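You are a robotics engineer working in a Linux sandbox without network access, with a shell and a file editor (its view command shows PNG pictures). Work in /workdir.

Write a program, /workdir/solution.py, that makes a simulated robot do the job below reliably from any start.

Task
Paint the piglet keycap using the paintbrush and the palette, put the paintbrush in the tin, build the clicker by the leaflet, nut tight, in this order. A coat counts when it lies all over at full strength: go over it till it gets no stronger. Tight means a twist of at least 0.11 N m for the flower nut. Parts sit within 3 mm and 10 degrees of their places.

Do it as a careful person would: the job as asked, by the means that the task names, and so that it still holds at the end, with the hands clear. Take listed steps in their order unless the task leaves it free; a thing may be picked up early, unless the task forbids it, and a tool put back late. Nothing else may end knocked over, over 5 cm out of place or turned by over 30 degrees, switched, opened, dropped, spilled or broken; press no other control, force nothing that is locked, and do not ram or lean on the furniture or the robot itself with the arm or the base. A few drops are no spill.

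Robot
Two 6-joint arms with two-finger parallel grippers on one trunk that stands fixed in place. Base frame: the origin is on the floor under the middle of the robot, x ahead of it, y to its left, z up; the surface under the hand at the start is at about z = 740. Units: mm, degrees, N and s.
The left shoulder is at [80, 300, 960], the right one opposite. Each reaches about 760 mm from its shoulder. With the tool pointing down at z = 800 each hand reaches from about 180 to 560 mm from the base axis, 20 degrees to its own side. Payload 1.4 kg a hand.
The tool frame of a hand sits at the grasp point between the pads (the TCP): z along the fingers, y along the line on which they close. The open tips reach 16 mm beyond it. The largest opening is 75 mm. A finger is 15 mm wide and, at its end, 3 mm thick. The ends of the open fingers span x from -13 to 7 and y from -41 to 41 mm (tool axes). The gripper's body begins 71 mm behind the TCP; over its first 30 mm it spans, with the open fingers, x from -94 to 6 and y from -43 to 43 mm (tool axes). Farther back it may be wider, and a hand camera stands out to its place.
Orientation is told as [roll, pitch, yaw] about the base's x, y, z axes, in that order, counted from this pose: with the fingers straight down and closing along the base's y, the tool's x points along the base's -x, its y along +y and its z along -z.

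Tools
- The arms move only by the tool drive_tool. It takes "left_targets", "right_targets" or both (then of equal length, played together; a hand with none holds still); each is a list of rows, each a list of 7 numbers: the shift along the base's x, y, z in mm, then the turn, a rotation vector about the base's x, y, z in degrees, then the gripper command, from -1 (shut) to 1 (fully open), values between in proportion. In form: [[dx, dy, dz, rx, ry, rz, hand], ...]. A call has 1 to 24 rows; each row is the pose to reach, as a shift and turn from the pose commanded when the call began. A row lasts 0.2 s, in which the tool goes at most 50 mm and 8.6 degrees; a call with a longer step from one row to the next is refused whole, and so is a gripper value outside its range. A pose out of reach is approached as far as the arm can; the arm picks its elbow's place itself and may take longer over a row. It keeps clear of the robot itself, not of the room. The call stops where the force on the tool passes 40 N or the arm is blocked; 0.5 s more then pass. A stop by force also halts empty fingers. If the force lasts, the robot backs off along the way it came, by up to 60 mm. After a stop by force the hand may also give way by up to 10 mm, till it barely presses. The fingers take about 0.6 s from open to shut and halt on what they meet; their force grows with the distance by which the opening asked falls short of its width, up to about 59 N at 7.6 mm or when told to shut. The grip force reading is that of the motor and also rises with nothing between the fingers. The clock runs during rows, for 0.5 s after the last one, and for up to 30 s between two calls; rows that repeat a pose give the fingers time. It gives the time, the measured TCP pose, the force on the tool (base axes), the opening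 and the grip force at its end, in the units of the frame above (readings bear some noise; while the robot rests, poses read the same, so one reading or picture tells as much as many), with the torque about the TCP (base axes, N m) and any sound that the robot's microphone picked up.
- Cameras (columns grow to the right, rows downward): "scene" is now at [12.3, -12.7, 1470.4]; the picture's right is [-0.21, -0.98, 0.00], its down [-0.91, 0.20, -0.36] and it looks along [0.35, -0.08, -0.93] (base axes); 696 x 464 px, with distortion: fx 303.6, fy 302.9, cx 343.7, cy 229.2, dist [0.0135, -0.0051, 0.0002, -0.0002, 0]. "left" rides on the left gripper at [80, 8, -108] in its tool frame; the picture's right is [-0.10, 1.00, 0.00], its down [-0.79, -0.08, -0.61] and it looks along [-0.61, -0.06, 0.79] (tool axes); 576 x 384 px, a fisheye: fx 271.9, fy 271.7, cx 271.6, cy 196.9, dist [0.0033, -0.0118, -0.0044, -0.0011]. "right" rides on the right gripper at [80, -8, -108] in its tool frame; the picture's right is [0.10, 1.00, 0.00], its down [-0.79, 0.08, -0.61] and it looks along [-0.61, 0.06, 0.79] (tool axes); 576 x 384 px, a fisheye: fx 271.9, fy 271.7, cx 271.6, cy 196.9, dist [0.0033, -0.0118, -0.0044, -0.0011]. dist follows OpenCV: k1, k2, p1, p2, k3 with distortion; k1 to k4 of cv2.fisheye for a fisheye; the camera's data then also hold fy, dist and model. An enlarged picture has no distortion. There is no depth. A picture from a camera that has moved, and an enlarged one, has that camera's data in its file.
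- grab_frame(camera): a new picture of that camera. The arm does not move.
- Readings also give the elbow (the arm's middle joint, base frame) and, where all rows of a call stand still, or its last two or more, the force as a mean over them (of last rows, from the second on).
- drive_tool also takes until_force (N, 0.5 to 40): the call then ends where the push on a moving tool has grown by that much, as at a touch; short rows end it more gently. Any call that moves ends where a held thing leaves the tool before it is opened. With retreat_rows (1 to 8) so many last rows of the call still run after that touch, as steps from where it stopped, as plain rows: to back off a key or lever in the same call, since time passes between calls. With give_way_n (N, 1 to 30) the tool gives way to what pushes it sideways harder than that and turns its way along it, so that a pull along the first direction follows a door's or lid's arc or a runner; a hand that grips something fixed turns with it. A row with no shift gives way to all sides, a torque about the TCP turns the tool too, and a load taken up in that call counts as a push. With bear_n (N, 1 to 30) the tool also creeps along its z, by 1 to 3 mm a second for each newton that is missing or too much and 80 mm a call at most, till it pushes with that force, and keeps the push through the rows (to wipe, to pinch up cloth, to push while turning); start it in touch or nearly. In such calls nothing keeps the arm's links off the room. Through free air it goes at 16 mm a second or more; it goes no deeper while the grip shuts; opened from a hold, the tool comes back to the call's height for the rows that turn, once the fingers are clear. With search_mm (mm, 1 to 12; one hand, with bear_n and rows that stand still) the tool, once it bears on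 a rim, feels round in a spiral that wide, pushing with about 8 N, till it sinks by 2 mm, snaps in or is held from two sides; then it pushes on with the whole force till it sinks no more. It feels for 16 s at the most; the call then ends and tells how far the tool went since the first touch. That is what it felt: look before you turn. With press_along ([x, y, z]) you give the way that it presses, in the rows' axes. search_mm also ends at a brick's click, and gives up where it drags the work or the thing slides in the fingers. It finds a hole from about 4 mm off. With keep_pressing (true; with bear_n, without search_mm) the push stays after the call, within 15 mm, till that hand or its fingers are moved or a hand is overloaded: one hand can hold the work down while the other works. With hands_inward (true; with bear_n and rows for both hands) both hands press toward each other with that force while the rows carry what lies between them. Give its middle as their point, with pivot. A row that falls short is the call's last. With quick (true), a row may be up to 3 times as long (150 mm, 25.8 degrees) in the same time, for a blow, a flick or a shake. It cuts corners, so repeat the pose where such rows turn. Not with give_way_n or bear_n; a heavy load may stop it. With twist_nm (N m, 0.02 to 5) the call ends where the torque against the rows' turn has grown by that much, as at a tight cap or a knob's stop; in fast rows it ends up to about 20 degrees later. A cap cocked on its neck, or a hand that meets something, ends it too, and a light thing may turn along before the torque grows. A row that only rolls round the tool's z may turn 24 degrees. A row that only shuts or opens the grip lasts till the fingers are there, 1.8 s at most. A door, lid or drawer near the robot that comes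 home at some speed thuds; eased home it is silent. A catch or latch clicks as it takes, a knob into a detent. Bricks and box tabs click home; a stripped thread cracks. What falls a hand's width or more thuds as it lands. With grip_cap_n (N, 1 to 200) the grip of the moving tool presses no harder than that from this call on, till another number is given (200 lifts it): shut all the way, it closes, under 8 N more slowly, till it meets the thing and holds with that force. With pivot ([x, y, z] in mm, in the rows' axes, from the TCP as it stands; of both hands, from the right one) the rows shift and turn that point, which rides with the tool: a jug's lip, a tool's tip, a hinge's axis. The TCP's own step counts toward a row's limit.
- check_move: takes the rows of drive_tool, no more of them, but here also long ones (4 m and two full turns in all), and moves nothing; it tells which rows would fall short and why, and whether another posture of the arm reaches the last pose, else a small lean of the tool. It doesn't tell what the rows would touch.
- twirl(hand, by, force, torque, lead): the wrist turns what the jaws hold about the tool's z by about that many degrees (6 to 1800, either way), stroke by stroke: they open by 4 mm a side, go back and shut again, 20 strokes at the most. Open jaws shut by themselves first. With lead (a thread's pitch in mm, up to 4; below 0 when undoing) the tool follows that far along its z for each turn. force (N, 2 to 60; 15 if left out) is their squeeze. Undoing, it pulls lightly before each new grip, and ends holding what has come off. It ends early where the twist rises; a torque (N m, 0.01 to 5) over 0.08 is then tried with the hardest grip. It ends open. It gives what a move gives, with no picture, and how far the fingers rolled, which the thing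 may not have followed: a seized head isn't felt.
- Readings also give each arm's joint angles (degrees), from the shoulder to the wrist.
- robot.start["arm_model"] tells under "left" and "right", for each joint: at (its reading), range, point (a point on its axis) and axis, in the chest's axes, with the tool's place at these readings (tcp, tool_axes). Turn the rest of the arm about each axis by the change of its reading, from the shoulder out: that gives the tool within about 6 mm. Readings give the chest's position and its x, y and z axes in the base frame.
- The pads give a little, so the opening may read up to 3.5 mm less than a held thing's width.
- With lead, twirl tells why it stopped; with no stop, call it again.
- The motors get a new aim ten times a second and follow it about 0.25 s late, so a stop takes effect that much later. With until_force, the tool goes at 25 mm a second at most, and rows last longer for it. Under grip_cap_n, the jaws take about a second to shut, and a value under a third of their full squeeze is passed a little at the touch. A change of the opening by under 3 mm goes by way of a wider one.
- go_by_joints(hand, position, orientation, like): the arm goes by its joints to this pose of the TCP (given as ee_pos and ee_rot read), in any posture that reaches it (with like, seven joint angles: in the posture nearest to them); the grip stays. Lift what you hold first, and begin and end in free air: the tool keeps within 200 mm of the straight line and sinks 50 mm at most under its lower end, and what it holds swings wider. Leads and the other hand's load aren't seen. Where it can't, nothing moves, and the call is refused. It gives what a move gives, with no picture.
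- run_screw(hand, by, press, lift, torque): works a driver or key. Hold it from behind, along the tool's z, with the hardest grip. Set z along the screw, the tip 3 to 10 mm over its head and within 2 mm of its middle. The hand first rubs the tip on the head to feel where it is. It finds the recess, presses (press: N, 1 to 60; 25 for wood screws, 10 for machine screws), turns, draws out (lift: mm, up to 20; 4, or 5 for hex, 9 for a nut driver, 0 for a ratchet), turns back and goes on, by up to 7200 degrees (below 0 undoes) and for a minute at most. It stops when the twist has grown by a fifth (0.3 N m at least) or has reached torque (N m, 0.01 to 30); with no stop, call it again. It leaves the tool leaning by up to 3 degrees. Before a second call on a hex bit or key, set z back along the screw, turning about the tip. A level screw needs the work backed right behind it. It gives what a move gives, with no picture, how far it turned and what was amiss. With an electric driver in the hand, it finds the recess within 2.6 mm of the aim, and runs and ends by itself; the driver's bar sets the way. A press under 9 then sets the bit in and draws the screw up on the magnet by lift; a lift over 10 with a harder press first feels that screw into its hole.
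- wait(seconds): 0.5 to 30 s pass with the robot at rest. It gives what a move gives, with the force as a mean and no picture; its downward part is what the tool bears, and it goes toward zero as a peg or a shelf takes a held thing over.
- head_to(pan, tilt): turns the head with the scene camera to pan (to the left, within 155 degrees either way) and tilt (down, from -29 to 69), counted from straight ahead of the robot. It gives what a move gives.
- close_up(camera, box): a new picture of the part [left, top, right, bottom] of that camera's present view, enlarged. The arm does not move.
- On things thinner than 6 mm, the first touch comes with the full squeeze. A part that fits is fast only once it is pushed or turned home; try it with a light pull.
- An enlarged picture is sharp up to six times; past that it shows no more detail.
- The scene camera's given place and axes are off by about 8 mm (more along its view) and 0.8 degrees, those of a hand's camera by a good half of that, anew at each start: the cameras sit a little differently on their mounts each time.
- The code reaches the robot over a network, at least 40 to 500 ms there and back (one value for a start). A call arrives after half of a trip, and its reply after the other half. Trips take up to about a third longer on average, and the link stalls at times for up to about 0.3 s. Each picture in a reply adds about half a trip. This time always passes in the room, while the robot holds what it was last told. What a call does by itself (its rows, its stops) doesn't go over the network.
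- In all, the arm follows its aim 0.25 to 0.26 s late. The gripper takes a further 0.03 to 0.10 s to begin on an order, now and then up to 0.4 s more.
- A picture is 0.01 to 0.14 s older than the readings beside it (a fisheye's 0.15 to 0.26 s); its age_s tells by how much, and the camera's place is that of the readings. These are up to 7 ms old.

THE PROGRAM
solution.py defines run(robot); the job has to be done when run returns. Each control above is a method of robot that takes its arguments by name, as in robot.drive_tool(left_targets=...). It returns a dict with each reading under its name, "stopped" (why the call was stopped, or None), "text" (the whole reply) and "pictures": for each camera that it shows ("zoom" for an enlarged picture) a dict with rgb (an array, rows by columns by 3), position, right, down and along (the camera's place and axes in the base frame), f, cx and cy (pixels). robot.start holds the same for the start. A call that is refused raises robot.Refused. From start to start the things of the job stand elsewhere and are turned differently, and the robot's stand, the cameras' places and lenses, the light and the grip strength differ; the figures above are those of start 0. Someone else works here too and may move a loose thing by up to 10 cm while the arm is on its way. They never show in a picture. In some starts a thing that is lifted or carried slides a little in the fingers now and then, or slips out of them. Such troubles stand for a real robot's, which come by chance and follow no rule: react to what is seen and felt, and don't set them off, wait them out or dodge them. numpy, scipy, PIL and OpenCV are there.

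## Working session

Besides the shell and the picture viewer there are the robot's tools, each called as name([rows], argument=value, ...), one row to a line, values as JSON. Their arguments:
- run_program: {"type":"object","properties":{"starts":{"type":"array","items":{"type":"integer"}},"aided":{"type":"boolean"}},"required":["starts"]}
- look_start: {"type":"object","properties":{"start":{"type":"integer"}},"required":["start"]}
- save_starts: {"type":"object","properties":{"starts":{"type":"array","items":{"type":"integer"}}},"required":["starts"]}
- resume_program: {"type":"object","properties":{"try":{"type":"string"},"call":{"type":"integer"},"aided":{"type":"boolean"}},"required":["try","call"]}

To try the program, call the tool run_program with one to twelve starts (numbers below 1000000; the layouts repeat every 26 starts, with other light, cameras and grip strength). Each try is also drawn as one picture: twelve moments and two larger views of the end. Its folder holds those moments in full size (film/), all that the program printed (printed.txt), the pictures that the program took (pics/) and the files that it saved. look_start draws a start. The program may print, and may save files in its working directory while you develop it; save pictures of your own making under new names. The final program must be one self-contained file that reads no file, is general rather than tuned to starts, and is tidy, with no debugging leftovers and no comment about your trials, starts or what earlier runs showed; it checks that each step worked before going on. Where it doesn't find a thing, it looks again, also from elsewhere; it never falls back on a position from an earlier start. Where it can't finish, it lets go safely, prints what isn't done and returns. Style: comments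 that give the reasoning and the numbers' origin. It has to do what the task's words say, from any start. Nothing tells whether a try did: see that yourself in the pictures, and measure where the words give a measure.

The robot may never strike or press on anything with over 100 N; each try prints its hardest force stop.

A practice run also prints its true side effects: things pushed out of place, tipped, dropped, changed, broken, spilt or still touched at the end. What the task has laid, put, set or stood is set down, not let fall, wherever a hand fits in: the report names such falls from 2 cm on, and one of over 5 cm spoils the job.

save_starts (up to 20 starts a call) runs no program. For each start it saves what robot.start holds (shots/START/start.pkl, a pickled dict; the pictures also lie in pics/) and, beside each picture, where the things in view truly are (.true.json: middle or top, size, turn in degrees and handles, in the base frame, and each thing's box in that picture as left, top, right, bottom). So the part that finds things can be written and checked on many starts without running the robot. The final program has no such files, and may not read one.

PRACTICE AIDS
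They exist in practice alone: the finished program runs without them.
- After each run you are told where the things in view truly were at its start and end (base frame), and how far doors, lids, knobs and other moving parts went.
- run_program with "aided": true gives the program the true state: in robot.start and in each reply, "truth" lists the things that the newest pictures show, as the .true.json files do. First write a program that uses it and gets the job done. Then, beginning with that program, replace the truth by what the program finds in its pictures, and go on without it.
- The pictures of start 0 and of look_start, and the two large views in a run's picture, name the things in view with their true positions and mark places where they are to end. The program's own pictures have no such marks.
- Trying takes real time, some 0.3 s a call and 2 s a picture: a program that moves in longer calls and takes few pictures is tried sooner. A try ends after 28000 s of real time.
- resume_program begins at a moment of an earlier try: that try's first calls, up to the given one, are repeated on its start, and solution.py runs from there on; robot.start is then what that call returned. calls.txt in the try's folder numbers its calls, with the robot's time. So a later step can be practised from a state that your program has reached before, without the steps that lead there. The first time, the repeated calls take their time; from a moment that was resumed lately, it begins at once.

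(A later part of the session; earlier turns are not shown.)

```bash
cd /workdir; cat src/p4_senses.py src/p5_motion.py
```

```text
# ---------------------------------------------------------------------------------------------
# Where everything is. The motors' readings and the cameras' mounts are off by some degrees and
# millimetres, so these errors are estimated together with the things' places from every look.
# ---------------------------------------------------------------------------------------------

class Estimate:
    """An iterated Kalman filter over named groups of numbers."""

    def __init__(self):
        self.slots, self.mean, self.covariance = {}, np.zeros(0), np.zeros((0, 0))

    def __getitem__(self, key):
        return self.mean[self.slots[key]]

    def start(self, key, value, spread):
        if key not in self.slots:
            self.slots[key] = len(self.mean) + np.arange(len(spread))
            self.mean = np.pad(self.mean, (0, len(spread)))
            self.covariance = np.pad(self.covariance, (0, len(spread)))
        self.loosen(key, spread, keep=0.0)
        self.mean[self.slots[key]] = value

    def loosen(self, key, spread, keep=1.0):
        slots = self.slots[key]
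        self.mean[slots] *= keep
        self.covariance[slots] *= keep
        self.covariance[:, slots] *= keep
        self.covariance[slots, slots] += np.square(spread)

    def slope(self, function, keys):
        value = function()
        slope = np.zeros((len(value), len(self.mean)))
        for slot in np.concatenate([self.slots[key] for key in keys]):
            self.mean[slot] += 0.01
            slope[:, slot] = (function() - value) / 0.01
            self.mean[slot] -= 0.01
        return value, slope

    def doubt(self, function, keys):
        """The function's value and its covariance."""
        value, slope = self.slope(function, keys)
        return value, slope @ self.covariance @ slope.T

    def update(self, miss, keys, noise):
        """Take in a measurement; miss() tells by how much the estimate disagrees with it."""
        before = self.mean.copy()
        for _ in range(3):
            value, slope = self.slope(miss, keys)
            spread = slope @ self.covariance
            gain = np.linalg.solve(spread @ slope.T + noise, spread).T
            self.mean = before - gain @ (value + slope @ (before - self.mean))
        self.covariance = self.covariance - gain @ spread
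        self.covariance = (self.covariance + self.covariance.T) / 2


SAG = np.array([0.12, 0.2, 0.2, 0.25, 0.2, 0.25])   # the joints' error that changes with posture
SAG_RANGE = 35.0                                    # degrees of travel over which it does so
TABLE_MIDDLE, TABLE_HALF = np.array([450.0, 0.0]), (340, 620)       # all that the arms can reach


class Senses:
    """The robot's readings and pictures, and what follows from them."""

    def __init__(self, robot):
        self.robot, self.reading = robot, robot.start
        self.kinds = dict(KINDS)
        self.lifts = {}         # the things that lie about, with their height over the table
        self.loads = {}         # hand: the thing in it and its pose in that hand's camera
        self.lenses = {eye: View(picture) for eye, picture in robot.start["pictures"].items()}
        self.mounts = {side: inv(self.read(side)) @ self.lenses[side].given for side in SIDE}
        self.scene_given = self.lenses["scene"].given
        self.last_posture = {}
        self.state = Estimate()
        self.state.start("scene", 0, (8, 8, 18, 0.8, 0.8, 0.8))
        for side in SIDE:
            self.state.start((side, "offsets"), 0, np.full(6, 2.0))
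            self.state.start((side, "sag"), 0, SAG)
            self.state.start((side, "mount"), 0, (3, 3, 8, 0.4, 0.4, 0.4))
            self.last_posture[side] = inverse(side, self.read(side))

    def call(self, control, **arguments):
        self.reading = getattr(self.robot, control)(**arguments)
        return self.reading

    def read(self, side):
        """The tool's pose by the motors."""
        roll, pitch, yaw = self.reading[side + "_ee_rot"]
        return at(*self.reading[side + "_ee_pos"]) @ rz(yaw) @ ry(pitch) @ rx(roll) @ DOWN

    def width(self, side):
        return self.reading[side + "_grip_width"]

    def joint_error(self, side):
        return self.state[side, "offsets"] + self.state[side, "sag"]

    def joints(self, side, read=None):
        return inverse(side, self.read(side) if read is None else read) + self.joint_error(side)

    def tool(self, side, read=None):
        """The tool's true pose."""
        return forward(side, self.joints(side, read))

    def mount(self, side):
        return self.mounts[side] @ to_pose(self.state[side, "mount"])

    def camera(self, eye, view=None):
        """The camera's true pose, now or when it took `view`."""
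        if eye == "scene":
            return self.scene_given @ to_pose(self.state["scene"])
        read = None if view is None else view.given @ inv(self.mounts[eye])
        return self.tool(eye, read) @ self.mount(eye)

    def errors(self, eye):
        return ["scene"] if eye == "scene" else [(eye, "offsets"), (eye, "sag"), (eye, "mount")]

    def place(self, name):
        return up(self.lifts[name]) @ on_table(*self.state[name])

    def note_place(self, name, pose, lift=0.0, spread=(40, 40, 20)):
        """Start a thing's estimate anew, as a rule so loosely that the next look decides."""
        self.lifts[name] = lift
        self.state.start(name, (pose[0, 3], pose[1, 3], yaw_of(pose)), spread)

    def hold(self, side):
        """The held thing's pose in the tool's frame."""
        return self.mount(side) @ self.loads[side][1]

    def picture(self, eye, points=None, margin=8.0):
        """A picture enlarged on points in the camera's frame, or a whole one."""
        lens, saturation = self.lenses[eye], 1.0 if eye == "scene" else HAND_SATURATION
        if points is not None:
            pixels = lens.project(points)
            low, high = pixels.min(0), pixels.max(0)
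            aspect = np.array([1.5 if eye == "scene" else 1.0, 1.0])
            side = ((high - low + 2 * margin * lens.f / norm(points).min()) / aspect).max()
            size = aspect * max(side, lens.size[0] / 6 / aspect[0])     # sharp up to six times
            if size[1] < 0.7 * lens.size[1]:
                low = np.clip((low + high - size) / 2, 0, lens.size - size)
                reply = self.robot.close_up(camera=eye, box=[*map(float, np.r_[low, low + size])])
                return View(reply["pictures"]["zoom"], saturation, lens.table)
        return View(self.robot.grab_frame(camera=eye)["pictures"][eye], saturation, lens.table)

    def screens(self, eye, with_load=True):
        """The fingers and their load, which hide things from the hand's camera."""
        if eye == "scene":
            return []
        screens = [apply(inv(self.mount(eye)), solid) for solid in finger_solids(self.width(eye))]
        if with_load and eye in self.loads:
            name, pose = self.loads[eye]
            screens.append(apply(pose, self.kinds[name].shape.points()))
        return screens

    def find_fingers(self, side):
        """Fix the hand's camera to its open fingers."""
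        shape, tips = fingers_shape(self.width(side)), (FINGER_FRONT, 0, FINGER[0][0])
        guess = inv(self.mount(side))
        view = self.picture(side, apply(guess, shape.points()), 10)
        fit = max((Fit(view, shape, guess @ at(x, y, 0), (8, 8, 8, 0.3, 0.3, 0.3), 5)
                   for x in (-6, 0, 6) for y in (-5, 0, 5)), key=lambda fit: fit.share)
        self.log("fingers", side, fit.share, gap(inv(guess), inv(fit.pose)), fit=fit)  #D
        if fit.share < 0.55:
            return False
        self.state.update(lambda: apply(inv(self.mount(side)), tips) - apply(fit.pose, tips),
                          [(side, "mount")], np.diag([0.15, 0.3, 0.5]) ** 2)
        return True

    def allow_for_travel(self, eye):
        """What earlier looks told of the joints' sag fades as the arm moves away."""
        if eye != "scene":
            posture = inverse(eye, self.read(eye))
            keep = 0.98 * np.exp(-0.5 * (norm(posture - self.last_posture[eye]) / SAG_RANGE) ** 2)
            self.state.loosen((eye, "sag"), SAG * np.sqrt(1 - keep ** 2), keep)
            self.last_posture[eye] = posture

    def expect(self, eye, name):
        """A thing's pose in the camera's frame, and how far off that may be."""
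        guess = inv(self.camera(eye)) @ self.place(name)
        _, covariance = self.state.doubt(lambda: gap(self.camera(eye) @ guess, self.place(name)),
                                         self.errors(eye) + [name])
        return guess, np.sqrt(np.diag(covariance))

    def take_in(self, eye, name, fit):
        """Add a sighting to the estimate, unless the thing does not lie flat on the table."""
        keys, period = self.errors(eye) + [name], self.kinds[name].period
        seen = self.camera(eye, fit.view) @ fit.pose
        spin = (self.state[name][2] - yaw_of(seen)) / period
        pose = fit.pose @ rz(period * round(spin))
        noise = fit.covariance + np.diag([0.1, 0.1, 0.25, 0.15, 0.15, 0.1]) ** 2
        if name == "brush":
            noise[3, 3] += 100          # a round rod does not show its roll

        def miss():
            return gap(self.camera(eye, fit.view) @ pose, self.place(name))

        def surprise():
            value, covariance = self.state.doubt(miss, keys)
            return value @ np.linalg.solve(covariance + noise, value)

        self.log("see", eye, name, f"share {fit.share:.2f} seen {fit.seen:.2f} chi {surprise():.0f}", miss(), np.sqrt(np.diag(noise)), fit=fit, sight=(eye, name, pose, noise))  #D
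        if surprise() > 25:         # beyond chance for six numbers: the thing has been moved
            self.note_place(name, self.camera(eye, fit.view) @ pose, self.lifts[name])
            if surprise() > 60:
                return False
        self.state.update(miss, keys, noise)
        return True

    def look_at(self, eye, name):
        """Look at a thing where it is thought to be; whether it is there."""
        kind = self.kinds[name]
        self.allow_for_travel(eye)
        self.state.loosen(name, (0.4, 0.4, 0.3))
        guess, spread = self.expect(eye, name)
        reach = np.clip(2.5 * spread[:3].max(), 3, 6)
        view = self.picture(eye, apply(guess, kind.corners()), 6 + 2 * min(spread[:3].max(), 12))
        guess = inv(self.camera(eye, view)) @ self.place(name)
        fit = Fit(view, kind.shape, guess, 3 * spread + (2, 2, 1, 0.5, 0.5, 3), reach,
                  self.screens(eye))
        if fit.share >= 0.6 and fit.count >= 30:
            if name not in CAPS or read_face(view, fit.pose)[:2] == (name, 0):
                return self.take_in(eye, name, fit)
        self.log("not there", eye, name, fit.share, fit.count, spread, fit=fit)  #D
        return False

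    def look_for(self, eye, names, middle=TABLE_MIDDLE, half=TABLE_HALF, wide=None):
        """Search a part of the table for a thing, or for several caps; those not found."""
        missing, kind = list(names), self.kinds[names[0]]
        wide = wide or self.picture(eye)
        self.allow_for_travel(eye)
        for lift in kind.lifts:
            for place in search(wide, self.camera(eye, wide), kind, middle, half,
                                4 + 3 * len(names), lift):
                if any(self.covers(other, place) for other in self.lifts if other not in missing
                       and self.kinds[other].size.max() > 100 and missing != ["brush"]):
                    continue
                guess = inv(self.camera(eye)) @ place
                _, covariance = self.state.doubt(lambda: gap(self.camera(eye) @ guess, place),
                                                 self.errors(eye))
                spread = 2 * np.sqrt(np.diag(covariance)) + (15, 15, 2, 0.5, 0.5, 15)
                view = self.picture(eye, apply(guess, kind.corners()), 25)
                name, fit = identify(view, names[0], kind, guess, spread,
                                     8 if kind.size.max() > 100 else 5, self.screens(eye))
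                self.log("candidate", eye, names[0], name, place[:2, 3], f"{fit.share:.2f} {fit.count}", fit=fit)  #D
                if name in missing and fit.share >= 0.5 and fit.count >= 30:
                    if self.lifts.get(name) != lift:
                        self.note_place(name, self.camera(eye, view) @ fit.pose, lift)
                    if self.take_in(eye, name, fit):
                        missing.remove(name)
                if not missing:
                    return []
        return missing

    def covers(self, name, pose):
        """Whether a place lies within a thing's footprint, or behind the leaflet's foot."""
        x, y, _ = apply(inv(self.place(name)), pose[:3, 3])
        if name == "leaflet":
            return x > 0 and abs(y) < 230
        length, width, _ = self.kinds[name].size
        return abs(x) < length / 2 and abs(y) < width / 2


# ---------------------------------------------------------------------------------------------
# Moving the arms clear of things
# ---------------------------------------------------------------------------------------------

# The hand as balls (x, y, z, radius in the tool's frame): the gripper's round body, its motor and
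# the wrist about the roll axis, then the camera and its stalk.
HAND_BALLS = np.array(
    [(-44 + 34 * np.cos(a), 34 * np.sin(a), -78, 18) for a in np.radians(range(0, 360, 45))]
    + [(-44, 0, -118, 36), (-44, 0, -170, 42), (80, 0, -108, 24), (35, 0, -112, 14)])
# The plate that carries the shoulders (middle, half size), as the scene camera shows its edge.
PLATE = (at(0, 0, 860), np.array([155.0, 450.0, 45.0]))
OPEN, SHUT = 75.0, 0.0


def finger_balls(width):
    balls = []
    for z in (15.6, 9, 2, -6, -16, -28, -40, -53, -66):
        rear, thick = (np.interp(-z, [-row[0] for row in FINGER], [row[k] for row in FINGER])
                       for k in (1, 2))
        balls += [(x, way * (width + thick) / 2, z - min(thick / 2, 1.5), thick / 2)
                  for x in np.linspace(rear, FINGER_FRONT, 3) for way in (1, -1)]
    return np.array(balls)


def box_distances(box, balls):
    """How far each ball is from a box; below nil inside it."""
    pose, half = box
    beyond = np.abs((balls[:, :3] - pose[:3, 3]) @ pose[:3, :3]) - half
    return norm(np.maximum(beyond, 0)) + np.minimum(beyond.max(1), 0) - balls[:, 3]


def arm_balls(side, q, hand):
    """The forearm, the wrist and the balls `hand`, in the base frame."""
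    elbow, wrist, tool = arm_frames(side, q)
    links = np.vstack([np.linspace(elbow[:3, 3], wrist[:3, 3], 5), apply(wrist, (50, 0, -74))])
    return np.vstack([np.c_[links, np.full(6, 45)], np.c_[apply(tool, hand[:, :3]), hand[:, 3]]])


class Room:
    """What an arm must keep clear of, with a given opening and load."""

    def __init__(self, side, width, boxes, other_arm, load=None):
        self.side, self.boxes, self.other_arm = side, boxes, other_arm
        self.hand = np.vstack([HAND_BALLS, finger_balls(width)])
        if load is not None:
            self.hand = np.vstack([self.hand, np.c_[load, np.zeros(len(load))]])

    def clearance(self, q):
        balls = arm_balls(self.side, q, self.hand)
        least = min(box_distances(box, balls).min() for box in self.boxes)
        if self.other_arm is not None:
            apart = norm(balls[:, None, :3] - self.other_arm[:, :3])
            least = min(least, (apart - balls[:, 3:] - self.other_arm[:, 3]).min() - 15)
        return least

    def ease(self, *tools):
        """How well the arm can take up all these poses, in mm or degrees to spare."""
        postures = [inverse(self.side, tool) for tool in tools]
        least = min(joint_room(q) for q in postures) - 3        # the readings are off by this
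        if least < 0:
            return least
        return min(least, *(self.clearance(q) for q in postures))


class Arms(Senses):
    """Moves by the true poses that Senses gives."""

    def __init__(self, robot):
        super().__init__(robot)
        self.openings = {side: OPEN for side in SIDE}
        self.fixtures = {"plate": PLATE}
        self.grip_widths = {}       # hand: the opening when it took its load
        self.lost = set()           # things to be searched for before they are used

    def box(self, name, pose=None):
        pose = self.place(name) if pose is None else pose
        if name == "leaflet":       # with 12 mm to spare, since it is light and tips easily
            lean = np.degrees(np.arctan(LEAFLET_LEAN))
            return pose @ ry(lean) @ at(50, 0, 148), np.array([62.0, 222.0, 160.0])
        size = self.kinds[name].size
        return pose @ up(size[2] / 2), size / 2

    def load_points(self, name, hold):
        """Points on the edges of a held thing's box, in the tool's frame."""
        length, width, height = self.kinds[name].size
        xs = np.linspace(-length / 2, length / 2, int(length / 20) + 2)
        return apply(hold, list(itertools.product(xs, (-width / 2, width / 2), (0, height))))

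    def room(self, side, width=None, ignore=(), load=None, alone=False, table=False):
        """load: a thing and its pose in the tool's frame. alone: the other arm will make way."""
        boxes = {**self.fixtures, **{name: self.box(name) for name in self.lifts}}
        boxes = [box for name, box in boxes.items() if name not in ignore]
        if table:
            boxes.append((up(TABLE_Z - 500), np.array([2000.0, 2000.0, 500.0])))
        other = other_side(side)
        other_arm = None if alone else arm_balls(other, self.joints(other), np.vstack(
            [HAND_BALLS, finger_balls(self.width(other))[::5]]))
        return Room(side, self.width(side) if width is None else width, boxes, other_arm,
                    None if load is None else self.load_points(*load))

    def drive(self, side, shifts, **options):
        """Play rows; a stop that was not asked for is trouble."""
        grip = 2 * self.openings[side] / OPEN - 1
        rows = [[*map(float, shift), float(grip)] for shift in shifts]
        stopped = self.call("drive_tool", **{side + "_targets": rows}, **options)["stopped"]
        if side in self.loads and self.width(side) < self.grip_widths[side] - 4:
            self.lose(side)
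        if stopped and not options:
            raise Trouble(f"the {side} arm was stopped: {stopped}")
        return stopped

    def lose(self, side):
        name, _ = self.loads[side]
        self.note_place(name, self.camera(side) @ self.loads.pop(side)[1])
        self.lost.add(name)
        raise Trouble(f"the {name} slipped out of the {side} hand")

    def open_to(self, side, width):
        if width != self.openings[side]:
            self.openings[side] = min(width, OPEN)
            self.drive(side, np.zeros((2, 6)))

    def shift_to(self, side, tool):
        """The row that brings the tool to a true pose."""
        aim = forward(side, inverse(side, tool) - self.joint_error(side))
        return shift_between(self.read(side), aim)

    def shift(self, side, shift, step=20.0, rest=2, **options):
        """Go in a straight line, `step` mm a row, and rest for the arm to catch up."""
        count = int(np.clip(max(norm(shift[:3]) / step, norm(shift[3:]) / 6) + 1, 1, 24 - rest))
        shares = np.minimum(np.arange(1, count + rest + 1) / count, 1)
        return self.drive(side, shares[:, None] * shift, **options)

    def move(self, side, tool, step=20.0, **options):
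        return self.shift(side, self.shift_to(side, tool), step, **options)

    def settle(self, side, tool, within=1.0, tries=5):
        """Bring the tool to a pose within so many mm sideways and twice that in height.

        The joints stick and then jump by millimetres, but they lag alike each time they come
        down the same way. So each correction is made in a hop of 10 mm.
        """
        for attempt in range(tries):
            shift = self.shift_to(side, tool)
            miss = max(norm(shift[:2]), abs(shift[2]) / 2, 1.5 * norm(shift[3:]))
            if miss < within and attempt:
                return
            share = 1.0 if miss > 1.5 else 0.7
            self.drive(side, [share * shift + (0, 0, hop, 0, 0, 0)
                              for hop in (10, 10, 7.5, 5, 2.5, 0, 0)])

    def route(self, side, goal, room):
        """Postures from here to the goal: as low as leaves 15 mm, drawn in if need be."""
        start, best = self.tool(side), None
        ends = [inverse(side, start), inverse(side, goal)]
        for inward, rise in itertools.product((0, 70, 150), (0, 15, 30, 50, 80, 130)):
            height = min(start[2, 3], goal[2, 3]) + rise
            corners = []
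            for end, q in zip((start, goal), ends):
                back = apply(rz(q[0]), (-inward, 0, max(0, height - end[2, 3])))
                corners.append(inverse(side, at(*back) @ end))
            if min(map(joint_room, corners)) < min(0, *map(joint_room, ends)):
                continue
            legs = [self.leg(side, a, b) for a, b in
                    zip([ends[0], *corners], [*corners, ends[1]])]
            # The first and last legs need be no freer than their ends are.
            wanted = [min(15, room.clearance(ends[0]) - 1), 15, min(15, room.clearance(ends[1]) - 1)]
            spare = min(room.clearance(q) - need for leg, need in zip(legs, wanted)
                        for q in np.linspace(leg[0], leg[-1], 2 * len(leg)))
            if best is None or spare > best[0]:
                best = spare, legs
            if spare >= 0:
                break
        self.log("route", side, inward, rise, best and best[0])  #D
        if best is None or best[0] < -9:
            raise Trouble(f"the {side} arm has no free way")
        # Each leg begins with its corner once more, so that the trailing arm does not cut it.
        return [q for leg in best[1] if np.abs(leg[0] - leg[-1]).max() > 0.01 for q in leg]

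    @staticmethod
    def leg(side, start, end):
        """Even steps in the joints, within a row's 50 mm and 8.6 degrees."""
        tools = [forward(side, q) for q in np.linspace(start, end, 9)]
        steps = np.array([shift_between(a, b) for a, b in zip(tools, tools[1:])])
        count = int(8 * max(norm(steps[:, :3]).max() / 35, norm(steps[:, 3:]).max() / 7)) + 1
        return np.linspace(start, end, count + 1)

    def travel(self, side, goal, ignore=()):
        load = (self.loads[side][0], self.hold(side)) if side in self.loads else None
        postures = self.route(side, goal, self.room(side, None, ignore, load, table=True))
        aims = [forward(side, q - self.joint_error(side)) for q in postures + postures[-1:]]
        start = self.read(side)
        for first in range(1, len(aims), 22):
            rows = aims[first:first + 22]
            self.drive(side, [shift_between(start, aim) for aim in rows])
            start = rows[-1]

    def park(self, side):
        if norm(self.shift_to(side, parked(side))[:3]) > 60:
            self.travel(side, parked(side))


def parked(side):
    """Swung out to its side, where the arm hides nothing and leaves the other one free."""
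    return at(290, 530 * SIDE[side], 930) @ rz(45 * SIDE[side]) @ DOWN


def other_side(side):
    return "left" if side == "right" else "right"
```

```bash
cd /workdir; cat src/p6_handling.py; cat dev/build.py dev/xlib.py; ls dev
```

```text
# ---------------------------------------------------------------------------------------------
# Finding, picking up and setting down
# ---------------------------------------------------------------------------------------------

def grasp_pose(x, height, yaw, lean, tip):
    """The tool in a thing's frame, its axis through (x, 0, height) and the lowest corner of its
    13 mm wide fingertips at the height `tip`."""
    slant = np.radians(lean)
    beyond = (height - tip - 6.5 * abs(np.sin(slant))) / np.cos(slant)
    return at(x, 0, height) @ rz(yaw) @ ry(lean) @ DOWN @ at(-0.6, 0, beyond - FINGER[0][0])


# For each thing: the opening on the way in, the opening that the grip then reads, and the grasps
# with their drawbacks in mm of ease. Caps are taken across the base, clear of their neighbours.
GRIPS = {
    "cover": (62, 44, [(abs(lean) / 3 + abs(x) / 10, grasp_pose(x, 4.5, yaw, lean, 1.0))
                       for x in (17, -21, 55) for yaw in (0, 180)
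                       for lean in (0, -15, 15, -30, 30)]),
    "nut": (46, 25.5, [(abs(lean), grasp_pose(0, 9, yaw, lean, 3.0))
                       for yaw in range(0, 360, 18) for lean in (0,)]),
    "brush": (28, 8.5, [(0, grasp_pose(12, BRUSH_RADIUS, 180, 28, -6.5))]),
    **{animal: (47, 29, [(abs(lean) / 3, grasp_pose(0, 7, yaw, lean, 2.0))
                         for yaw in (0, 180) for lean in (0, -15, 15)]) for animal in CAPS},
}


class Hands(Arms):

    def survey(self):
        """Swing the arms out of the picture and find everything from the head."""
        rows = {side + "_targets": [[*map(float, share * self.shift_to(side, parked(side))), 0.85]
                                    for share in np.minimum(np.arange(1, 13) / 10, 1)]
                for side in SIDE}
        self.openings = {side: 1.85 * OPEN / 2 for side in SIDE}
        self.call("drive_tool", **rows)
        self.call("head_to", pan=0, tilt=62)
        wide = self.picture("scene")
        self.scene_given = wide.given
        for names in (["base"], ["cover"], ["leaflet"], ["tin"], ["palette"], ["brush"], ["nut"],
                      CAPS):
            self.lost.update(self.look_for("scene", names, wide=wide))
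        if self.lifts.get("brush"):
            self.fixtures["rest"] = self.place("brush") @ at(-5, 0, -5), np.array([55, 20, 13.0])

    def vantages(self, side, point, height=110.0):
        """Free poses, best first, from which the hand's camera sees a point past the fingers."""
        room, found = self.room(side, alone=True, table=True), []
        heading = inverse(side, at(*point) @ DOWN)[0]
        for yaw, lean in itertools.product((0, -35, 35, -70, 70), (0, -15, -30)):
            tool = at(*point) @ rz(heading + yaw) @ ry(lean) @ DOWN @ up(-height)
            ease = room.ease(tool)
            if ease > 5:
                found.append((min(ease, 30) + lean / 2 - abs(yaw) / 20, tool))
        return [tool for _, tool in sorted(found, key=lambda entry: -entry[0])]

    def find_near(self, eye, name, half=140):
        return (self.look_at(eye, name)
                or not self.look_for(eye, [name], self.state[name][:2], (half, half)))

    def calibrate(self, side):
        """Learn the arm's errors from the large things: they show the table's plane and link the
        hand's camera to the head's."""
        self.find_fingers(side)
        names = [name for name in ("base", "cover", "palette") if name in self.lifts]
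        names.sort(key=lambda name: norm(self.state[name][:2] - arm_root(side)[:2, 3]))
        for name in names[:2]:
            poses = self.vantages(side, self.place(name)[:3, 3], 130)
            if poses:
                other = max(poses, key=lambda tool: norm(gap(poses[0], tool)[3:]))
                for tool in (poses[0], other):
                    self.travel(side, tool)
                    if self.look_for(side, [name], self.state[name][:2], (170, 170)):
                        self.lost.add(name)
                    for near in names:
                        if near != name and self.in_view(side, near):
                            self.look_at(side, near)
        self.log("calibrated", side, self.state[side, "offsets"], self.state[side, "mount"], self.state["scene"])  #D

    def in_view(self, eye, name):
        corners = apply(inv(self.camera(eye)) @ self.place(name), self.kinds[name].corners())
        return self.lenses[eye].shows(self.lenses[eye].project(corners)).mean() > 0.7

    def pick(self, side, name, grasp):
        opening, width, _ = GRIPS[name]
        self.open_to(side, opening)
        planned = self.place(name)
        self.travel(side, up(50) @ planned @ grasp)
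        for height in (50, self.kinds[name].size[2] + 6):
            self.move(side, up(height) @ self.place(name) @ grasp, 10.0)
            if not self.find_near(side, name):
                self.lost.add(name)
                raise Trouble(f"the {name} is not where it was")
            if norm(gap(planned, self.place(name))) > 15:
                raise Trouble(f"the {name} has been moved")
        self.settle(side, up(height) @ self.place(name) @ grasp, 1.2)
        self.move(side, self.place(name) @ grasp, 4.0)
        self.log("at grasp", side, name, gap(self.place(name) @ grasp, self.tool(side)))  #D
        self.open_to(side, SHUT)
        if abs(self.width(side) - width + 0.7) > 3:
            self.open_to(side, opening)
            self.shift(side, np.r_[0, 0, 50, 0, 0, 0])
            raise Trouble(f"the {side} hand did not get hold of the {name}")
        # The fingers have drawn the thing to their middle and turned it parallel to them.
        hold = inv(self.tool(side)) @ self.place(name)
        hold[1, 3], hold[:3, :3] = 0, inv(grasp)[:3, :3]
        self.loads[side] = name, inv(self.mount(side)) @ hold
        self.grip_widths[side] = self.width(side)
        del self.lifts[name]
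        self.shift(side, np.r_[0, 0, 35, 0, 0, 0], 8.0)
        self.look_in_hand(side)

    def look_in_hand(self, side):
        """Measure how the load sits in the fingers."""
        name, guess = self.loads[side]
        kind = self.kinds[name]
        view = self.picture(side, apply(guess, kind.corners()), 10)
        fit = Fit(view, kind.shape, guess, (2, 2, 2, 3, 3, 3), 3, self.screens(side, False))
        self.log("in hand", side, name, f"{fit.share:.2f} {fit.count}", gap(guess, fit.pose), np.sqrt(np.diag(fit.covariance)), to_six(inv(DOWN) @ self.mount(side) @ fit.pose), fit=fit)  #D
        if fit.share >= 0.5:
            self.loads[side] = name, fit.pose
        return fit.share >= 0.5

    def carrying(self, side, pose):
        """The tool's pose that puts its load at `pose`."""
        return pose @ inv(self.hold(side))

    def load_pose(self, side):
        return self.tool(side) @ self.hold(side)

    def let_go(self, side, opening, lift=0.0):
        name, _ = self.loads[side]
        self.note_place(name, self.load_pose(side), lift, (1.5, 1.5, 3))
        del self.loads[side]
        self.open_to(side, opening)

    def put_down(self, side, pose):
        name, _ = self.loads[side]
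        self.travel(side, self.carrying(side, up(15) @ pose))
        self.settle(side, self.carrying(side, up(15) @ pose), 3)
        self.move(side, self.carrying(side, up(-0.5) @ pose), 4.0)
        self.let_go(side, GRIPS[name][0])
        self.shift(side, np.r_[0, 0, 35, 0, 0, 0], 12.0)
        self.look_at(side, name)

    def best_grasp(self, name, start, goal, sides=tuple(SIDE), ignore=()):
        """The ease, the hand and the grasp that take a thing from `start` to `goal` best."""
        opening, _, grasps = GRIPS[name]
        best = (-np.inf, None, None)
        for side in sides:
            room = self.room(side, opening, (name, *ignore), alone=True)
            for drawback, grasp in grasps:
                ease = room.ease(*(up(z) @ pose @ grasp for pose in (start, goal) for z in (0, 45)))
                # A stretched arm jumps farther when its joints come unstuck.
                stretch = max(0, 90 - inverse(side, goal @ grasp)[2]) / 5
                score = min(ease, 15) - drawback - stretch if ease > 0 else ease - 100
                if score > best[0]:
                    best = score, side, grasp
        return best
"""python3 dev/build.py [experiment.py [keep.pkl]] | final | dev"""
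import sys,glob,re,base64
src=''.join(open(f).read() for f in sorted(glob.glob('/workdir/src/p*.py')))
try: src=src.replace('HEADER\n',open('/workdir/src/header.txt').read())
except FileNotFoundError: pass
a=sys.argv[1:]
if a and a[0]=='final':
    src=''.join(l for l in src.splitlines(True) if not l.rstrip().endswith('#D'))
else:
    src+=open('/workdir/dev/shim.py').read()
    if a and a[0]=='dev': src+='KEEP_SIGHTS=False\n'
    elif a and a[0]!='full': src+=open(a[0]).read()
    if len(a)>1: src+='\nBLOB=%r\n'%base64.b64encode(open(a[1],'rb').read()).decode()
compile(src,'solution.py','exec')
open('/workdir/solution.py','w').write(src); print(len(src.splitlines()),'lines')
def tryit(f,*a):
    for i in range(3):
        try: return f(*a)
        except Trouble as e: _w('TROUBLE',e)
def brush_at(tip,az,inc): return at(*tip)@rz(az)@ry(inc)@at(-BRUSH_TIP,0,-BRUSH_RADIUS)
def snap(job,eye,pt,half,tag):
    v=job.picture(eye,apply(inv(job.camera(eye)),np.array(pt)+np.array([[0,0,0],[1,1,1.]])),half); job.log(tag,view=v); return v
def capplan(job,eye,tag,name='piglet'):
    g=inv(job.camera(eye))@job.place(name); v=job.picture(eye,apply(g,KINDS[name].corners()),10)
    f=Fit(v,BLANK_CAP,g,(4,4,2,1,1,8),4); im,_=v.plan(f.pose@up(13.5),(18,18),.1); job.log(tag,f.share,gap(g,f.pose),image=np.rot90(im)); job.log(tag+'v',view=v)
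def brush_at(tip,az,inc,roll=0): return at(*tip)@rz(az)@ry(inc)@rx(roll)@at(-BRUSH_TIP,0,-BRUSH_RADIUS)
def tip(job,S='right'): return apply(job.load_pose(S),(BRUSH_TIP,0,BRUSH_RADIUS))
EASEL=at(315,45,908)@turn((-16.5,-10.5,47))
def dip(job,z=2):
    S='right'; room=job.room(S,None,('palette',))
    pool=apply(job.place('palette'),(POOL_X,0,0))
    az=max((room.ease(*[job.carrying(S,brush_at(pool+(0,0,h),az,50)) for h in(5,40)]),az) for az in range(0,360,10))[1]
    job.travel(S,job.carrying(S,brush_at(pool+(0,0,35),az,50))); job.look_at(S,'palette'); pool=apply(job.place('palette'),(POOL_X,0,0))
    job.settle(S,job.carrying(S,brush_at(pool+(0,0,20),az,50)),1.5)
    job.move(S,job.carrying(S,brush_at(pool+(0,0,z),az,50)),4); _w('tip',tip(job))
    job.drive(S,[np.r_[5*np.sin(a),5*np.cos(a)-5,0,0,0,0] for a in np.linspace(0,4*np.pi,13)])
    job.shift(S,np.r_[0,0,45,0,0,0]); job.log('dipped',view=job.picture(S,apply(job.loads[S][1],[(70,0,4),(100,0,4)])))
def easel(job):
    """cap frame (turned as the grasp) as the right camera sees it"""
    g=inv(job.camera('right'))@job.load_pose('left'); v=job.picture('right',apply(g,KINDS['piglet'].corners()),14)
    sc=job.screens('right')+[apply(inv(job.camera('right'))@job.tool('left'),s) for s in finger_solids(29)]
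    f=max((Fit(v,KINDS['piglet'].shape,g@at(x,y,0),(6,6,6,2,2,2),4,sc) for x in(-4,0,4) for y in(-4,0,4)),key=lambda f:f.count)
    job.log('easel',f.share,f.count,gap(g,f.pose),fit=f)
    return job.camera('right')@f.pose@rz(job.spin)
def face(job,tag):
    g=job.loads['left'][1]; v=job.picture('left',apply(g,KINDS['piglet'].corners()),6); job.log(tag,view=v)
def tint(job,tag):
    g=job.loads['left'][1]; v=job.picture('left',apply(g,KINDS['piglet'].corners()),6)
    im,P=v.plan(g@rz(job.spin)@up(13.5),(16,16),.1); L=np.log((im[...,0]+1)/(im[...,1]+1))
    job.log(tag,np.array([[np.median(L[(abs(P[...,0]-x)<2)&(abs(P[...,1]-y)<2)]) for y in(-10,-5,0,5,10)] for x in(-10,0,10)]).ravel(),view=v)
def brush_poses(job,E0,incs,pts=((-9,0,16),),ignore=(),S='right'):
    room=job.room(S,None,ignore,None,table=True)
    p=apply(job.hold(S),[(x,0,4.4) for x in range(-100,50,15)]); room.hand=np.vstack([HAND_BALLS,finger_balls(8),np.c_[p,np.full(len(p),4)]])
    q0=job.joints(S); c=[]
    for inc in incs:
        for az in range(-180,180,15):
            for roll in range(0,360,15):
                T=[job.carrying(S,E0@brush_at(x,az,inc,roll)) for x in pts]; e=room.ease(*T)
                if e>0: c.append((inc,round(e),az,roll,round(norm(inverse(S,T[0])-q0))))
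        if c: break
    c.sort(key=lambda a:a[4]/10-min(a[1],15)); _w(c[:8]); return c[0][2],c[0][0],c[0][3]
WALL=at(-14.5,0,6.75)@ry(-90)
EASEL=at(324,65,880)@turn((-20,35,77))
def wall(job,tag):
    g=job.loads['left'][1]; v=job.picture('left',apply(g,KINDS['piglet'].corners()),6)
    im,P=v.plan(g@rz(job.spin)@WALL,(9,17),.1); L=np.log((im[...,0]+1)/(im[...,1]+1))
    job.log(tag,view=v)
    for x in(-5,-2.5,0,2.5): _w('     ',np.array([np.median(L[(abs(P[...,0]-x)<1)&(abs(P[...,1]-y)<1)]) for y in range(-12,13,3)]))
def cells(job,tag,base=[]):
    g=job.loads['left'][1]; v=job.picture('left',apply(g,KINDS['piglet'].corners()),6)
    im,P=v.plan(g@rz(job.spin)@WALL@up(1.2),(9,17),.1); L=np.log((im[...,0]+1)/(im[...,1]+1))
    c=np.array([[np.mean(L[(abs(P[...,0]-x)<1)&(abs(P[...,1]-y)<1)]) for y in(-10.3,-3.5,3.3,9.6)] for x in(-3.3,3.8)])
    if not base: base.append(c)
    job.log(tag,*np.round(1000*(c-base[0])).astype(int),view=v); return c-base[0]
build.py
caps.pkl
d.py
e1.py
e2.py
e3.py
e4.py
e5.py
e6.py
fit0.py
lib.py
plan.py
raw.py
sheet.py
shim.py
t1.py
t2.py
t3.py
t4.py
t5.py
t6.py
t7.py
tab.py
u1.py
u2.py
u3.py
u4.py
u5.py
u6.py
u7.py
u8.py
u9.py
v.py
x1.py
x10.py
x10b.py
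x11.py
x11b.py
x12.py
x12b.py
x2.py
x3.py
x3b.py
x4.py
x4b.py
x5.py
x5b.py
x6.py
x6b.py
x7.py
x7b.py
x8.py
x8b.py
x9.py
x9b.py
xlib.py
```

```bash
cd /workdir; cat dev/shim.py; cat dev/x12b.py; cat dev/x10b.py; cat dev/d.py dev/raw.py dev/plan.py dev/v.py dev/u8.py; ls runs; cat shots/25/*scene*.true.json 2>/dev/null | head -c 2500; ls shots/25
```

```text
# ---- dev shim ----
import os, pickle, time, traceback, base64
np.set_printoptions(precision=2, suppress=True, linewidth=220)
_TN={'base':'clicker base','cover':'clicker cover','nut':'flower nut','brush':'paintbrush','tin':'tin','palette':'palette',**{a:a+' keycap' for a in CAPS}}
class _G: out=None; n=0; calls=0; truth={}; clock=0; sights=[]
def _w(*a):
    if _G.out is None: _G.out=open('log.txt','w'); os.makedirs('dbg',exist_ok=True)
    print(f'[{_G.calls} {_G.clock:.0f}]',*[(f'{x:.2f}' if isinstance(x,float) else x) for x in a],file=_G.out,flush=True)
def _draw(fit):
    v=fit.view; im=np.ascontiguousarray(np.clip(v.rgb,0,255).astype(np.uint8)[:,:,::-1])
    if hasattr(fit,'debug'):
        P,E,m=fit.debug
        for u,r in zip(v.project(apply(fit.pose,P)),m):
            cv2.circle(im,(int(u[0]*16),int(u[1]*16)),16,(0,255,0) if abs(r)<1.2 else (255,0,255),-1,cv2.LINE_AA,4)
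    return im
def _log(self,*a,fit=None,sight=None,view=None,image=None):
    tag=''
    if fit is not None or view is not None or image is not None:
        _w.__call__ if _G.out else _w('start')
        _G.n+=1; tag=f'#{_G.n}'
        im=_draw(fit) if fit is not None else np.clip(view.rgb if view is not None else image,0,255).astype(np.uint8)[:,:,::-1]
        cv2.imwrite(f'dbg/{_G.n:03d}_'+'_'.join(str(x).replace(' ','') for x in a[:3] if isinstance(x,(str,int)))[:30]+'.jpg',im,[1,93])
        v=fit.view if fit is not None else view
        if v is not None: _G.sights.append(dict(n=_G.n,a=a[:3],view={k:x for k,x in v.__dict__.items() if k!='rgb'},rgb=np.clip(v.rgb,0,255).astype(np.uint8),pose=None if fit is None else fit.pose,cov=None if fit is None else fit.covariance,
            cams={e:self.camera(e) for e in ('left','right','scene')},loads=dict(self.loads),widths={s:self.width(s) for s in SIDE},mounts={s:self.mount(s) for s in SIDE},places={n:self.place(n) for n in self.lifts},truth=dict(_G.truth)))
    _w(*a,tag)
Senses.log=_log
class _Robot:
    def __init__(s,robot): s._r=robot; s.start=robot.start; s.Refused=robot.Refused; s._note(robot.start)
    def _note(s,r):
        for t in r.get('truth',[]) or []:
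            if 'centre' in t: _G.truth[t['name']]=t
        if 'clock' in r: _G.clock=r['clock']
    def __getattr__(s,name):
        def f(**k):
            r=getattr(s._r,name)(**k); _G.calls+=1; s._note(r)
            if name not in('grab_frame','close_up'):
                hs=[h for h in SIDE if h+'_targets' in k or k.get('hand')==h]
                opts={a:b for a,b in k.items() if not a.endswith('_targets')}
                for h in hs:
                    rows=k.get(h+'_targets',[[0]])
                    _w('   >',name[:5],h[0],len(rows),np.round(rows[-1],1).tolist(),opts or '','=>',r[h+'_ee_pos'],r[h+'_ee_rot'],'F',r[h+'_force'],'T',r[h+'_ft_torque'],'w',r[h+'_grip_width'],r[h+'_finger_force'],r['stopped'] or '')
                extra=[l for l in r['text'].split('\n') if l and not l.startswith(('clock','left_','right_','chest','head pan'))]
                if extra and (opts or name!='drive_tool' or r['stopped'] or 'sound' in r['text'] or 'hear' in r['text']): _w('   text:',' | '.join(extra)[:600])
            return r
        return f
def _truth(job,*names):
    for n in names or job.lifts:
        t=_G.truth.get(_TN.get(n,n))
        if t: _w('  truth',n,t['centre'],t.get('yaw'),t.get('tilt'),t.get('foot_top_z'),'| est',job.state[n] if n in job.lifts else '')
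def _keep(job,tag):
    d={k:v for k,v in job.__dict__.items() if k not in('robot','reading')}
    def plain(x):
        if isinstance(x,(Estimate,View,Kind,Shape)): return ('@',type(x).__name__,{k:plain(v) for k,v in x.__dict__.items() if k!='rgb'})
        if isinstance(x,dict): return {k:plain(v) for k,v in x.items()}
        return x
    d['kinds']={k:v for k,v in d['kinds'].items() if KINDS.get(k) is not v}
    pickle.dump(plain(d),open(f'keep_{tag}.pkl','wb')); _w('KEEP',tag,'call',_G.calls)
def _restore(cls,robot,blob):
    def rich(x):
        if isinstance(x,tuple) and len(x)==3 and isinstance(x[0],str) and x[0]=='@':
            o=object.__new__(globals()[x[1]]); o.__dict__.update({k:rich(v) for k,v in x[2].items()}); return o
        if isinstance(x,dict): return {k:rich(v) for k,v in x.items()}
        return x
    job=object.__new__(cls); job.__dict__.update(rich(pickle.loads(base64.b64decode(blob)))); job.kinds={**KINDS,**job.kinds}
    job.robot=robot; job.reading=robot.start
    if 'left_ee_pos' not in job.reading: job.call('wait',seconds=0.5)
    return job
_real_run=globals().get('run')
def run(robot):
    r=_Robot(robot); t=time.time()
    try:
        (globals().get('experiment') or _real_run)(r)
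    except Exception:
        _w(traceback.format_exc()); print(traceback.format_exc()[-600:])
    finally:
        _w('END real',time.time()-t)
        if KEEP_SIGHTS: pickle.dump(_G.sights,open('sights.pkl','wb'))
KEEP_SIGHTS=True
def experiment(robot):
    job=_restore(Hands,robot,BLOB); S='right'
    def Wl(): return job.load_pose('left')@rz(job.spin)@WALL
    W=Wl()
    def rel(): _w('TIP',apply(inv(Wl()),tip(job)),job.reading['right_force'],job.reading['left_force'])
    def pose(x,y,z): return job.carrying(S,Wl()@rz(83)@brush_at(apply(rz(-83),(x,y,z)),0,90))
    def to(x,y,z,step=4): return job.move(S,pose(x,y,z),step)
    def path(pts,**k):
        job.drive(S,[np.r_[W[:3,:3]@np.array(p,float),0,0,0] for p in pts],**k); rel()
    cells(job,'F')
    def ready(x,y):
        for i in range(2): to(x,y,24,10); to(x,y,12)
        rel()
    ready(2,-9); path([(0,0,-z) for z in(4,8,12,15,18,18,18)]); cells(job,'T'); job.call('wait',seconds=6); to(0,0,30,10); cells(job,'F')
    for d in (0,0,-2,-2,-4,-4,-4,-4):
        ready(2,0); z=d-12
        path([(0,-10,-5),(0,-10,z),(0,-10,z),(0,-3,z),(0,4,z),(0,11,z),(0,18,z),(0,20,z),(0,20,0),(0,10,0),(0,10,-5),(0,10,z),(0,10,z),(0,3,z),(0,-4,z),(0,-11,z),(0,-18,z),(0,-20,z),(0,-20,0),(0,-5,15),(0,0,15)]); cells(job,'F')
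WALL=at(-14.5,0,6.75)@ry(-90)
EASEL=at(324,65,880)@turn((-20,35,77))
def wall(job,tag):
    g=job.loads['left'][1]; v=job.picture('left',apply(g,KINDS['piglet'].corners()),6)
    job.log(tag,view=v)
def experiment(robot):
    job=_restore(Hands,robot,BLOB); S='right'
    for e in job.lenses: job.lenses[e].table=View(job.robot.grab_frame(camera=e)['pictures'][e]).table
    def take():
        room=job.room('left',47,('piglet',),alone=True); P=job.place('piglet'); G=grasp_pose(3,7,0,-10,2)
        e=[(room.ease(P@rz(y)@G,up(45)@P@rz(y)@G),y) for y in(0,90,180,270)]; _w(e); job.spin=max(e)[1]
        job.pick('left','piglet',rz(job.spin)@G)
    tryit(take)
    job.travel('left',job.carrying('left',at(0,120,0)@EASEL@rz(-job.spin)))
    job.pick(S,'brush',GRIPS['brush'][2][0][1])
    dip(job,4)
    job.travel('left',job.carrying('left',EASEL@rz(-job.spin))); job.settle('left',job.carrying('left',EASEL@rz(-job.spin)),2)
    W=job.load_pose('left')@rz(job.spin)@WALL
    job.travel(S,job.carrying(S,W@rz(83)@brush_at((0,0,50),0,90))); job.move(S,job.carrying(S,W@rz(83)@brush_at((0,0,20),0,90)))
    wall(job,'F'); job.log('left',view=job.picture('left'));job.log('right',view=job.picture('right')); job.log('scene',view=job.picture('scene',apply(inv(job.camera('scene')),[EASEL[:3,3]]),130))
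    _keep(job,'wall')
    def rel(): _w('TIP',apply(inv(job.load_pose('left')@rz(job.spin)@WALL),tip(job)))
    for z in (12,8,5,2,0):
        job.move(S,job.carrying(S,W@rz(83)@brush_at((0,0,z),0,90)),3); rel(); wall(job,'T')
    job.move(S,job.carrying(S,W@rz(83)@brush_at((-10,0,25),0,90))); wall(job,'F')
"""python3 dev/d.py RUN 'n,n,n-m' cols width : sheet of dbg pictures"""
import sys,glob,cv2,os
sys.path.insert(0,'/workdir/dev')
from sheet import sheet
run=glob.glob('/workdir/runs/'+sys.argv[1]+'*')[0]; fs=[]
for p in sys.argv[2].split(','):
    if p[0].isdigit():
        a,*b=p.split('-')
        for n in range(int(a),int(b[0] if b else a)+1): fs+=glob.glob(f'{run}/dbg/{n:03d}_*')
    else: fs+=sorted(glob.glob(f'{run}/dbg/*{p}*'))
sheet([cv2.imread(f) for f in fs],'/workdir/view/a.png',int(sys.argv[3]),int(sys.argv[4]),[os.path.basename(f)[:-4] for f in fs])
"""python3 dev/raw.py RUN cols width [first last] : raw pictures"""
import sys,cv2,glob
sys.path.insert(0,'/workdir/dev')
from sheet import sheet
fs=sorted(glob.glob(f'/workdir/runs/{sys.argv[1]}*/pics/*.png'))
if len(sys.argv)>4: fs=fs[int(sys.argv[4]):(int(sys.argv[5]) if len(sys.argv)>5 else None)]
sheet([cv2.convertScaleAbs(cv2.imread(f),alpha=1.25) for f in fs],'/workdir/view/a.png',int(sys.argv[2]),int(sys.argv[3]),[f.split('/')[-1] for f in fs])
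from v import *
import json
def layout(s):
    T={}
    for f in glob.glob(f'/workdir/shots/{s}/pics/*.true.json'):
        for t in json.load(open(f))['things']:
            if 'centre' in t and 'size' in t: T[t['name']]=t
    return T
if __name__=='__main__':
    ims=[]
    for s in range(26):
        T=layout(s); im=np.full((330,520,3),255,np.uint8)
        def px(p): return (int(260-p[1]/2),int(390-p[0]/2))
        for x in range(200,701,100): cv2.line(im,px((x,500)),px((x,-500)),(225,225,225))
        for y in range(-400,401,100): cv2.line(im,px((150,y)),px((750,y)),(225,225,225) if y else (170,170,170))
        for n,t in T.items():
            sz=t['size'][:2]; P=on_table(*t['centre'][:2],t['yaw'])
            if n=='paintbrush': sz=(9,200)
            if n=='leaflet': pass
            c={'clicker base':(0,160,0),'clicker cover':(0,190,230),'flower nut':(0,0,220),'piglet keycap':(255,0,255),'paintbrush':(0,0,200),'palette':(200,120,200)}.get(n,(120,120,120))
            pts=np.array([px(apply(P,(a*sz[0]/2,b*sz[1]/2,0))) for a,b in((1,1),(1,-1),(-1,-1),(-1,1))])
            cv2.polylines(im,[pts],True,c,2)
            if n in('clicker base','clicker cover'): cv2.circle(im,px(apply(P,(85,0,0))),4,c,-1)
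            if n=='paintbrush': cv2.circle(im,px(apply(P,(0,97,0))),4,c,-1)
        ims.append(im)
    sheet(ims,'view/b.png',5,400,[str(i) for i in range(26)])
import sys,glob,pickle,time,os
sys.path.insert(0,'/workdir/dev')
from sheet import sheet
for f in sorted(glob.glob('/workdir/src/p*.py')): exec(compile(open(f).read(),f,'exec'))
np.set_printoptions(precision=2,suppress=True,linewidth=200)
TN={'base':'clicker base','cover':'clicker cover','nut':'flower nut','brush':'paintbrush','tin':'tin','palette':'palette','leaflet':'leaflet',**{a:a+' keycap' for a in CAPS}}
def tpose(truth,n):
    t=truth[TN[n]]; T=on_table(*t['centre'][:2],t['yaw']+(90 if n in('brush','leaflet') else 0))
    return T@at(-96,0,0) if n=='leaflet' else T
def draw(fit,sc=1):
    v=fit.view; im=cv2.resize(np.clip(v.rgb,0,255).astype(np.uint8)[:,:,::-1],None,fx=sc,fy=sc,interpolation=cv2.INTER_CUBIC)
    if hasattr(fit,'debug'):
        P,E,m=fit.debug
        for u,r in zip(v.project(apply(fit.pose,P)),m):
            cv2.circle(im,(int(((u[0]+.5)*sc-.5)*16),int(((u[1]+.5)*sc-.5)*16)),14,(0,255,0) if abs(r)<1 else (255,0,255),-1,cv2.LINE_AA,4)
    return im
def fitdims(V,mk,d,free,spread,its=5,reach=1.0):
    d=dict(d)
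    for it in range(its):
        A=np.eye(len(free))*.3;B=np.zeros(len(free)); sh=mk(d); alt=[mk({**d,k:d[k]+.02}) for k in free]; out=[]
        for v in V:
            f=Fit(v[0],sh,v[1],spread,reach,v[2] if len(v)>2 else ()); out.append(f)
            if not hasattr(f,'debug'): continue
            v[1]=f.pose; P,E,m=f.debug; allp=sh.points(); idx=[np.abs(allp-p).sum(1).argmin() for p in P]
            dr=sh.directions[np.array(idx)//12]; u=v[0].project(apply(f.pose,P)); al=unit(v[0].project(apply(f.pose,P+.05*dr))-u); n=np.c_[-al[:,1],al[:,0]]
            r,J=f.misses(P,n,E); K=np.array([(f.misses(a.points()[idx],n,E)[0]-r)/.02 if len(a.points())==len(allp) else 0*r for a in alt]).T
            s=max(.3,1.5*np.median(abs(r))); w=1/(s*s+r*r)*min(1,30/len(r))
            JJ=J.T@(J*w[:,None])+np.diag(1/np.square(spread)); JK=J.T@(K*w[:,None])
            A+=K.T@(K*w[:,None])-JK.T@np.linalg.solve(JJ,JK); B+=K.T@(w*r)-JK.T@np.linalg.solve(JJ,J.T@(w*r))
        for k,x in zip(free,-np.linalg.solve(A,B)): d[k]+=float(np.clip(x,-1.5,1.5))
    print({k:round(v,2) for k,v in d.items()},np.round([f.share for f in out],2)); return d,out
from v import *
from scipy.optimize import minimize
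def brush_at(tip,az,inc,roll=0): return at(*tip)@rz(az)@ry(inc)@rx(roll)@at(-BRUSH_TIP,0,-BRUSH_RADIUS)
GB=GRIPS['brush'][2][0][1]
WALL=at(-14.5,0,6.75)@ry(-90)
hb=np.vstack([HAND_BALLS,finger_balls(8)[::3],np.c_[apply(inv(GB),[(x,0,4.4) for x in range(-100,50,15)]),np.full(10,4)]])
hl=np.vstack([HAND_BALLS,finger_balls(29)[::3]])
def ev(p,lean,xyz,tmax,show=False):
    E=at(*xyz)@turn((p[0],p[1],0))@rz(p[2]); L=E@grasp_pose(3,7,0,lean,2); W=E@WALL
    Rt=W@turn((p[3],p[4],0))@rz(p[5])@brush_at((0,0,0),0,90)@GB
    ql,qr=inverse('left',L),inverse('right',Rt)
    a,b=arm_balls('left',ql,hl),arm_balls('right',qr,hb)
    ap=(norm(a[:,None,:3]-b[:,:3])-a[:,3:]-b[:,3]).min()
    pl=min(box_distances(PLATE,a).min(),box_distances(PLATE,b).min())
    low=min((a[:22,2]-a[:22,3]).min(),(b[:,2]-b[:,3]).min())-778
    far=max((a[:,0]+a[:,3]).max(),(b[:,0]+b[:,3]).max())
    off=norm(p[3:5]); m=min(joint_room(ql),joint_room(qr),ap-20,pl-10,low+5,15)
    if show: print(np.round(p),'ql',ql.round(),'qr',qr.round(),'apart',round(ap),'plate',round(pl),'low',round(low),'far',round(far),'off',round(off),'tilt',round(tilt_of(E)))
    return -m+off/6+max(0,tilt_of(E)-tmax)
rng=np.random.default_rng(0)
for xyz,tmax in (((330,40,760),0),((330,40,760),20),((330,40,790),20),((330,40,790),0),((330,100,790),20),((300,-30,790),20)):
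  print(xyz,tmax); res=[]; lean=-10
  for i in range(8):
    p=np.r_[rng.normal(0,5,2),rng.uniform(30,110),rng.normal(0,15,2),rng.choice([-100,80,180])]
    r=minimize(ev,p,args=(lean,xyz,tmax),method='Nelder-Mead',options=dict(maxfev=700,initial_simplex=np.vstack([p,p+np.eye(6)*20]))); res.append((r.fun,r.x))
  for f,p in sorted(res,key=lambda r:r[0])[:3]: print(round(f,1),end=' '); ev(p,lean,xyz,tmax,True)
003_start3
004_start3
005_start20
006_start14
006_start25
007_start25
008_start25
009_start25
010_start52
010_start55
010_start58
010_start61
010_start62
010_start65
010_start67
010_start73
010_start75
010_start76
011_start25
012_start25
013_start25
014_start25
015_start25
016_start25
017_start25
018_start25
019_start25
020_start25
021_start25
022_start25
023_start25
024_start25
025_start25
026_start25
027_start25
028_start25
pics
start.pkl
```

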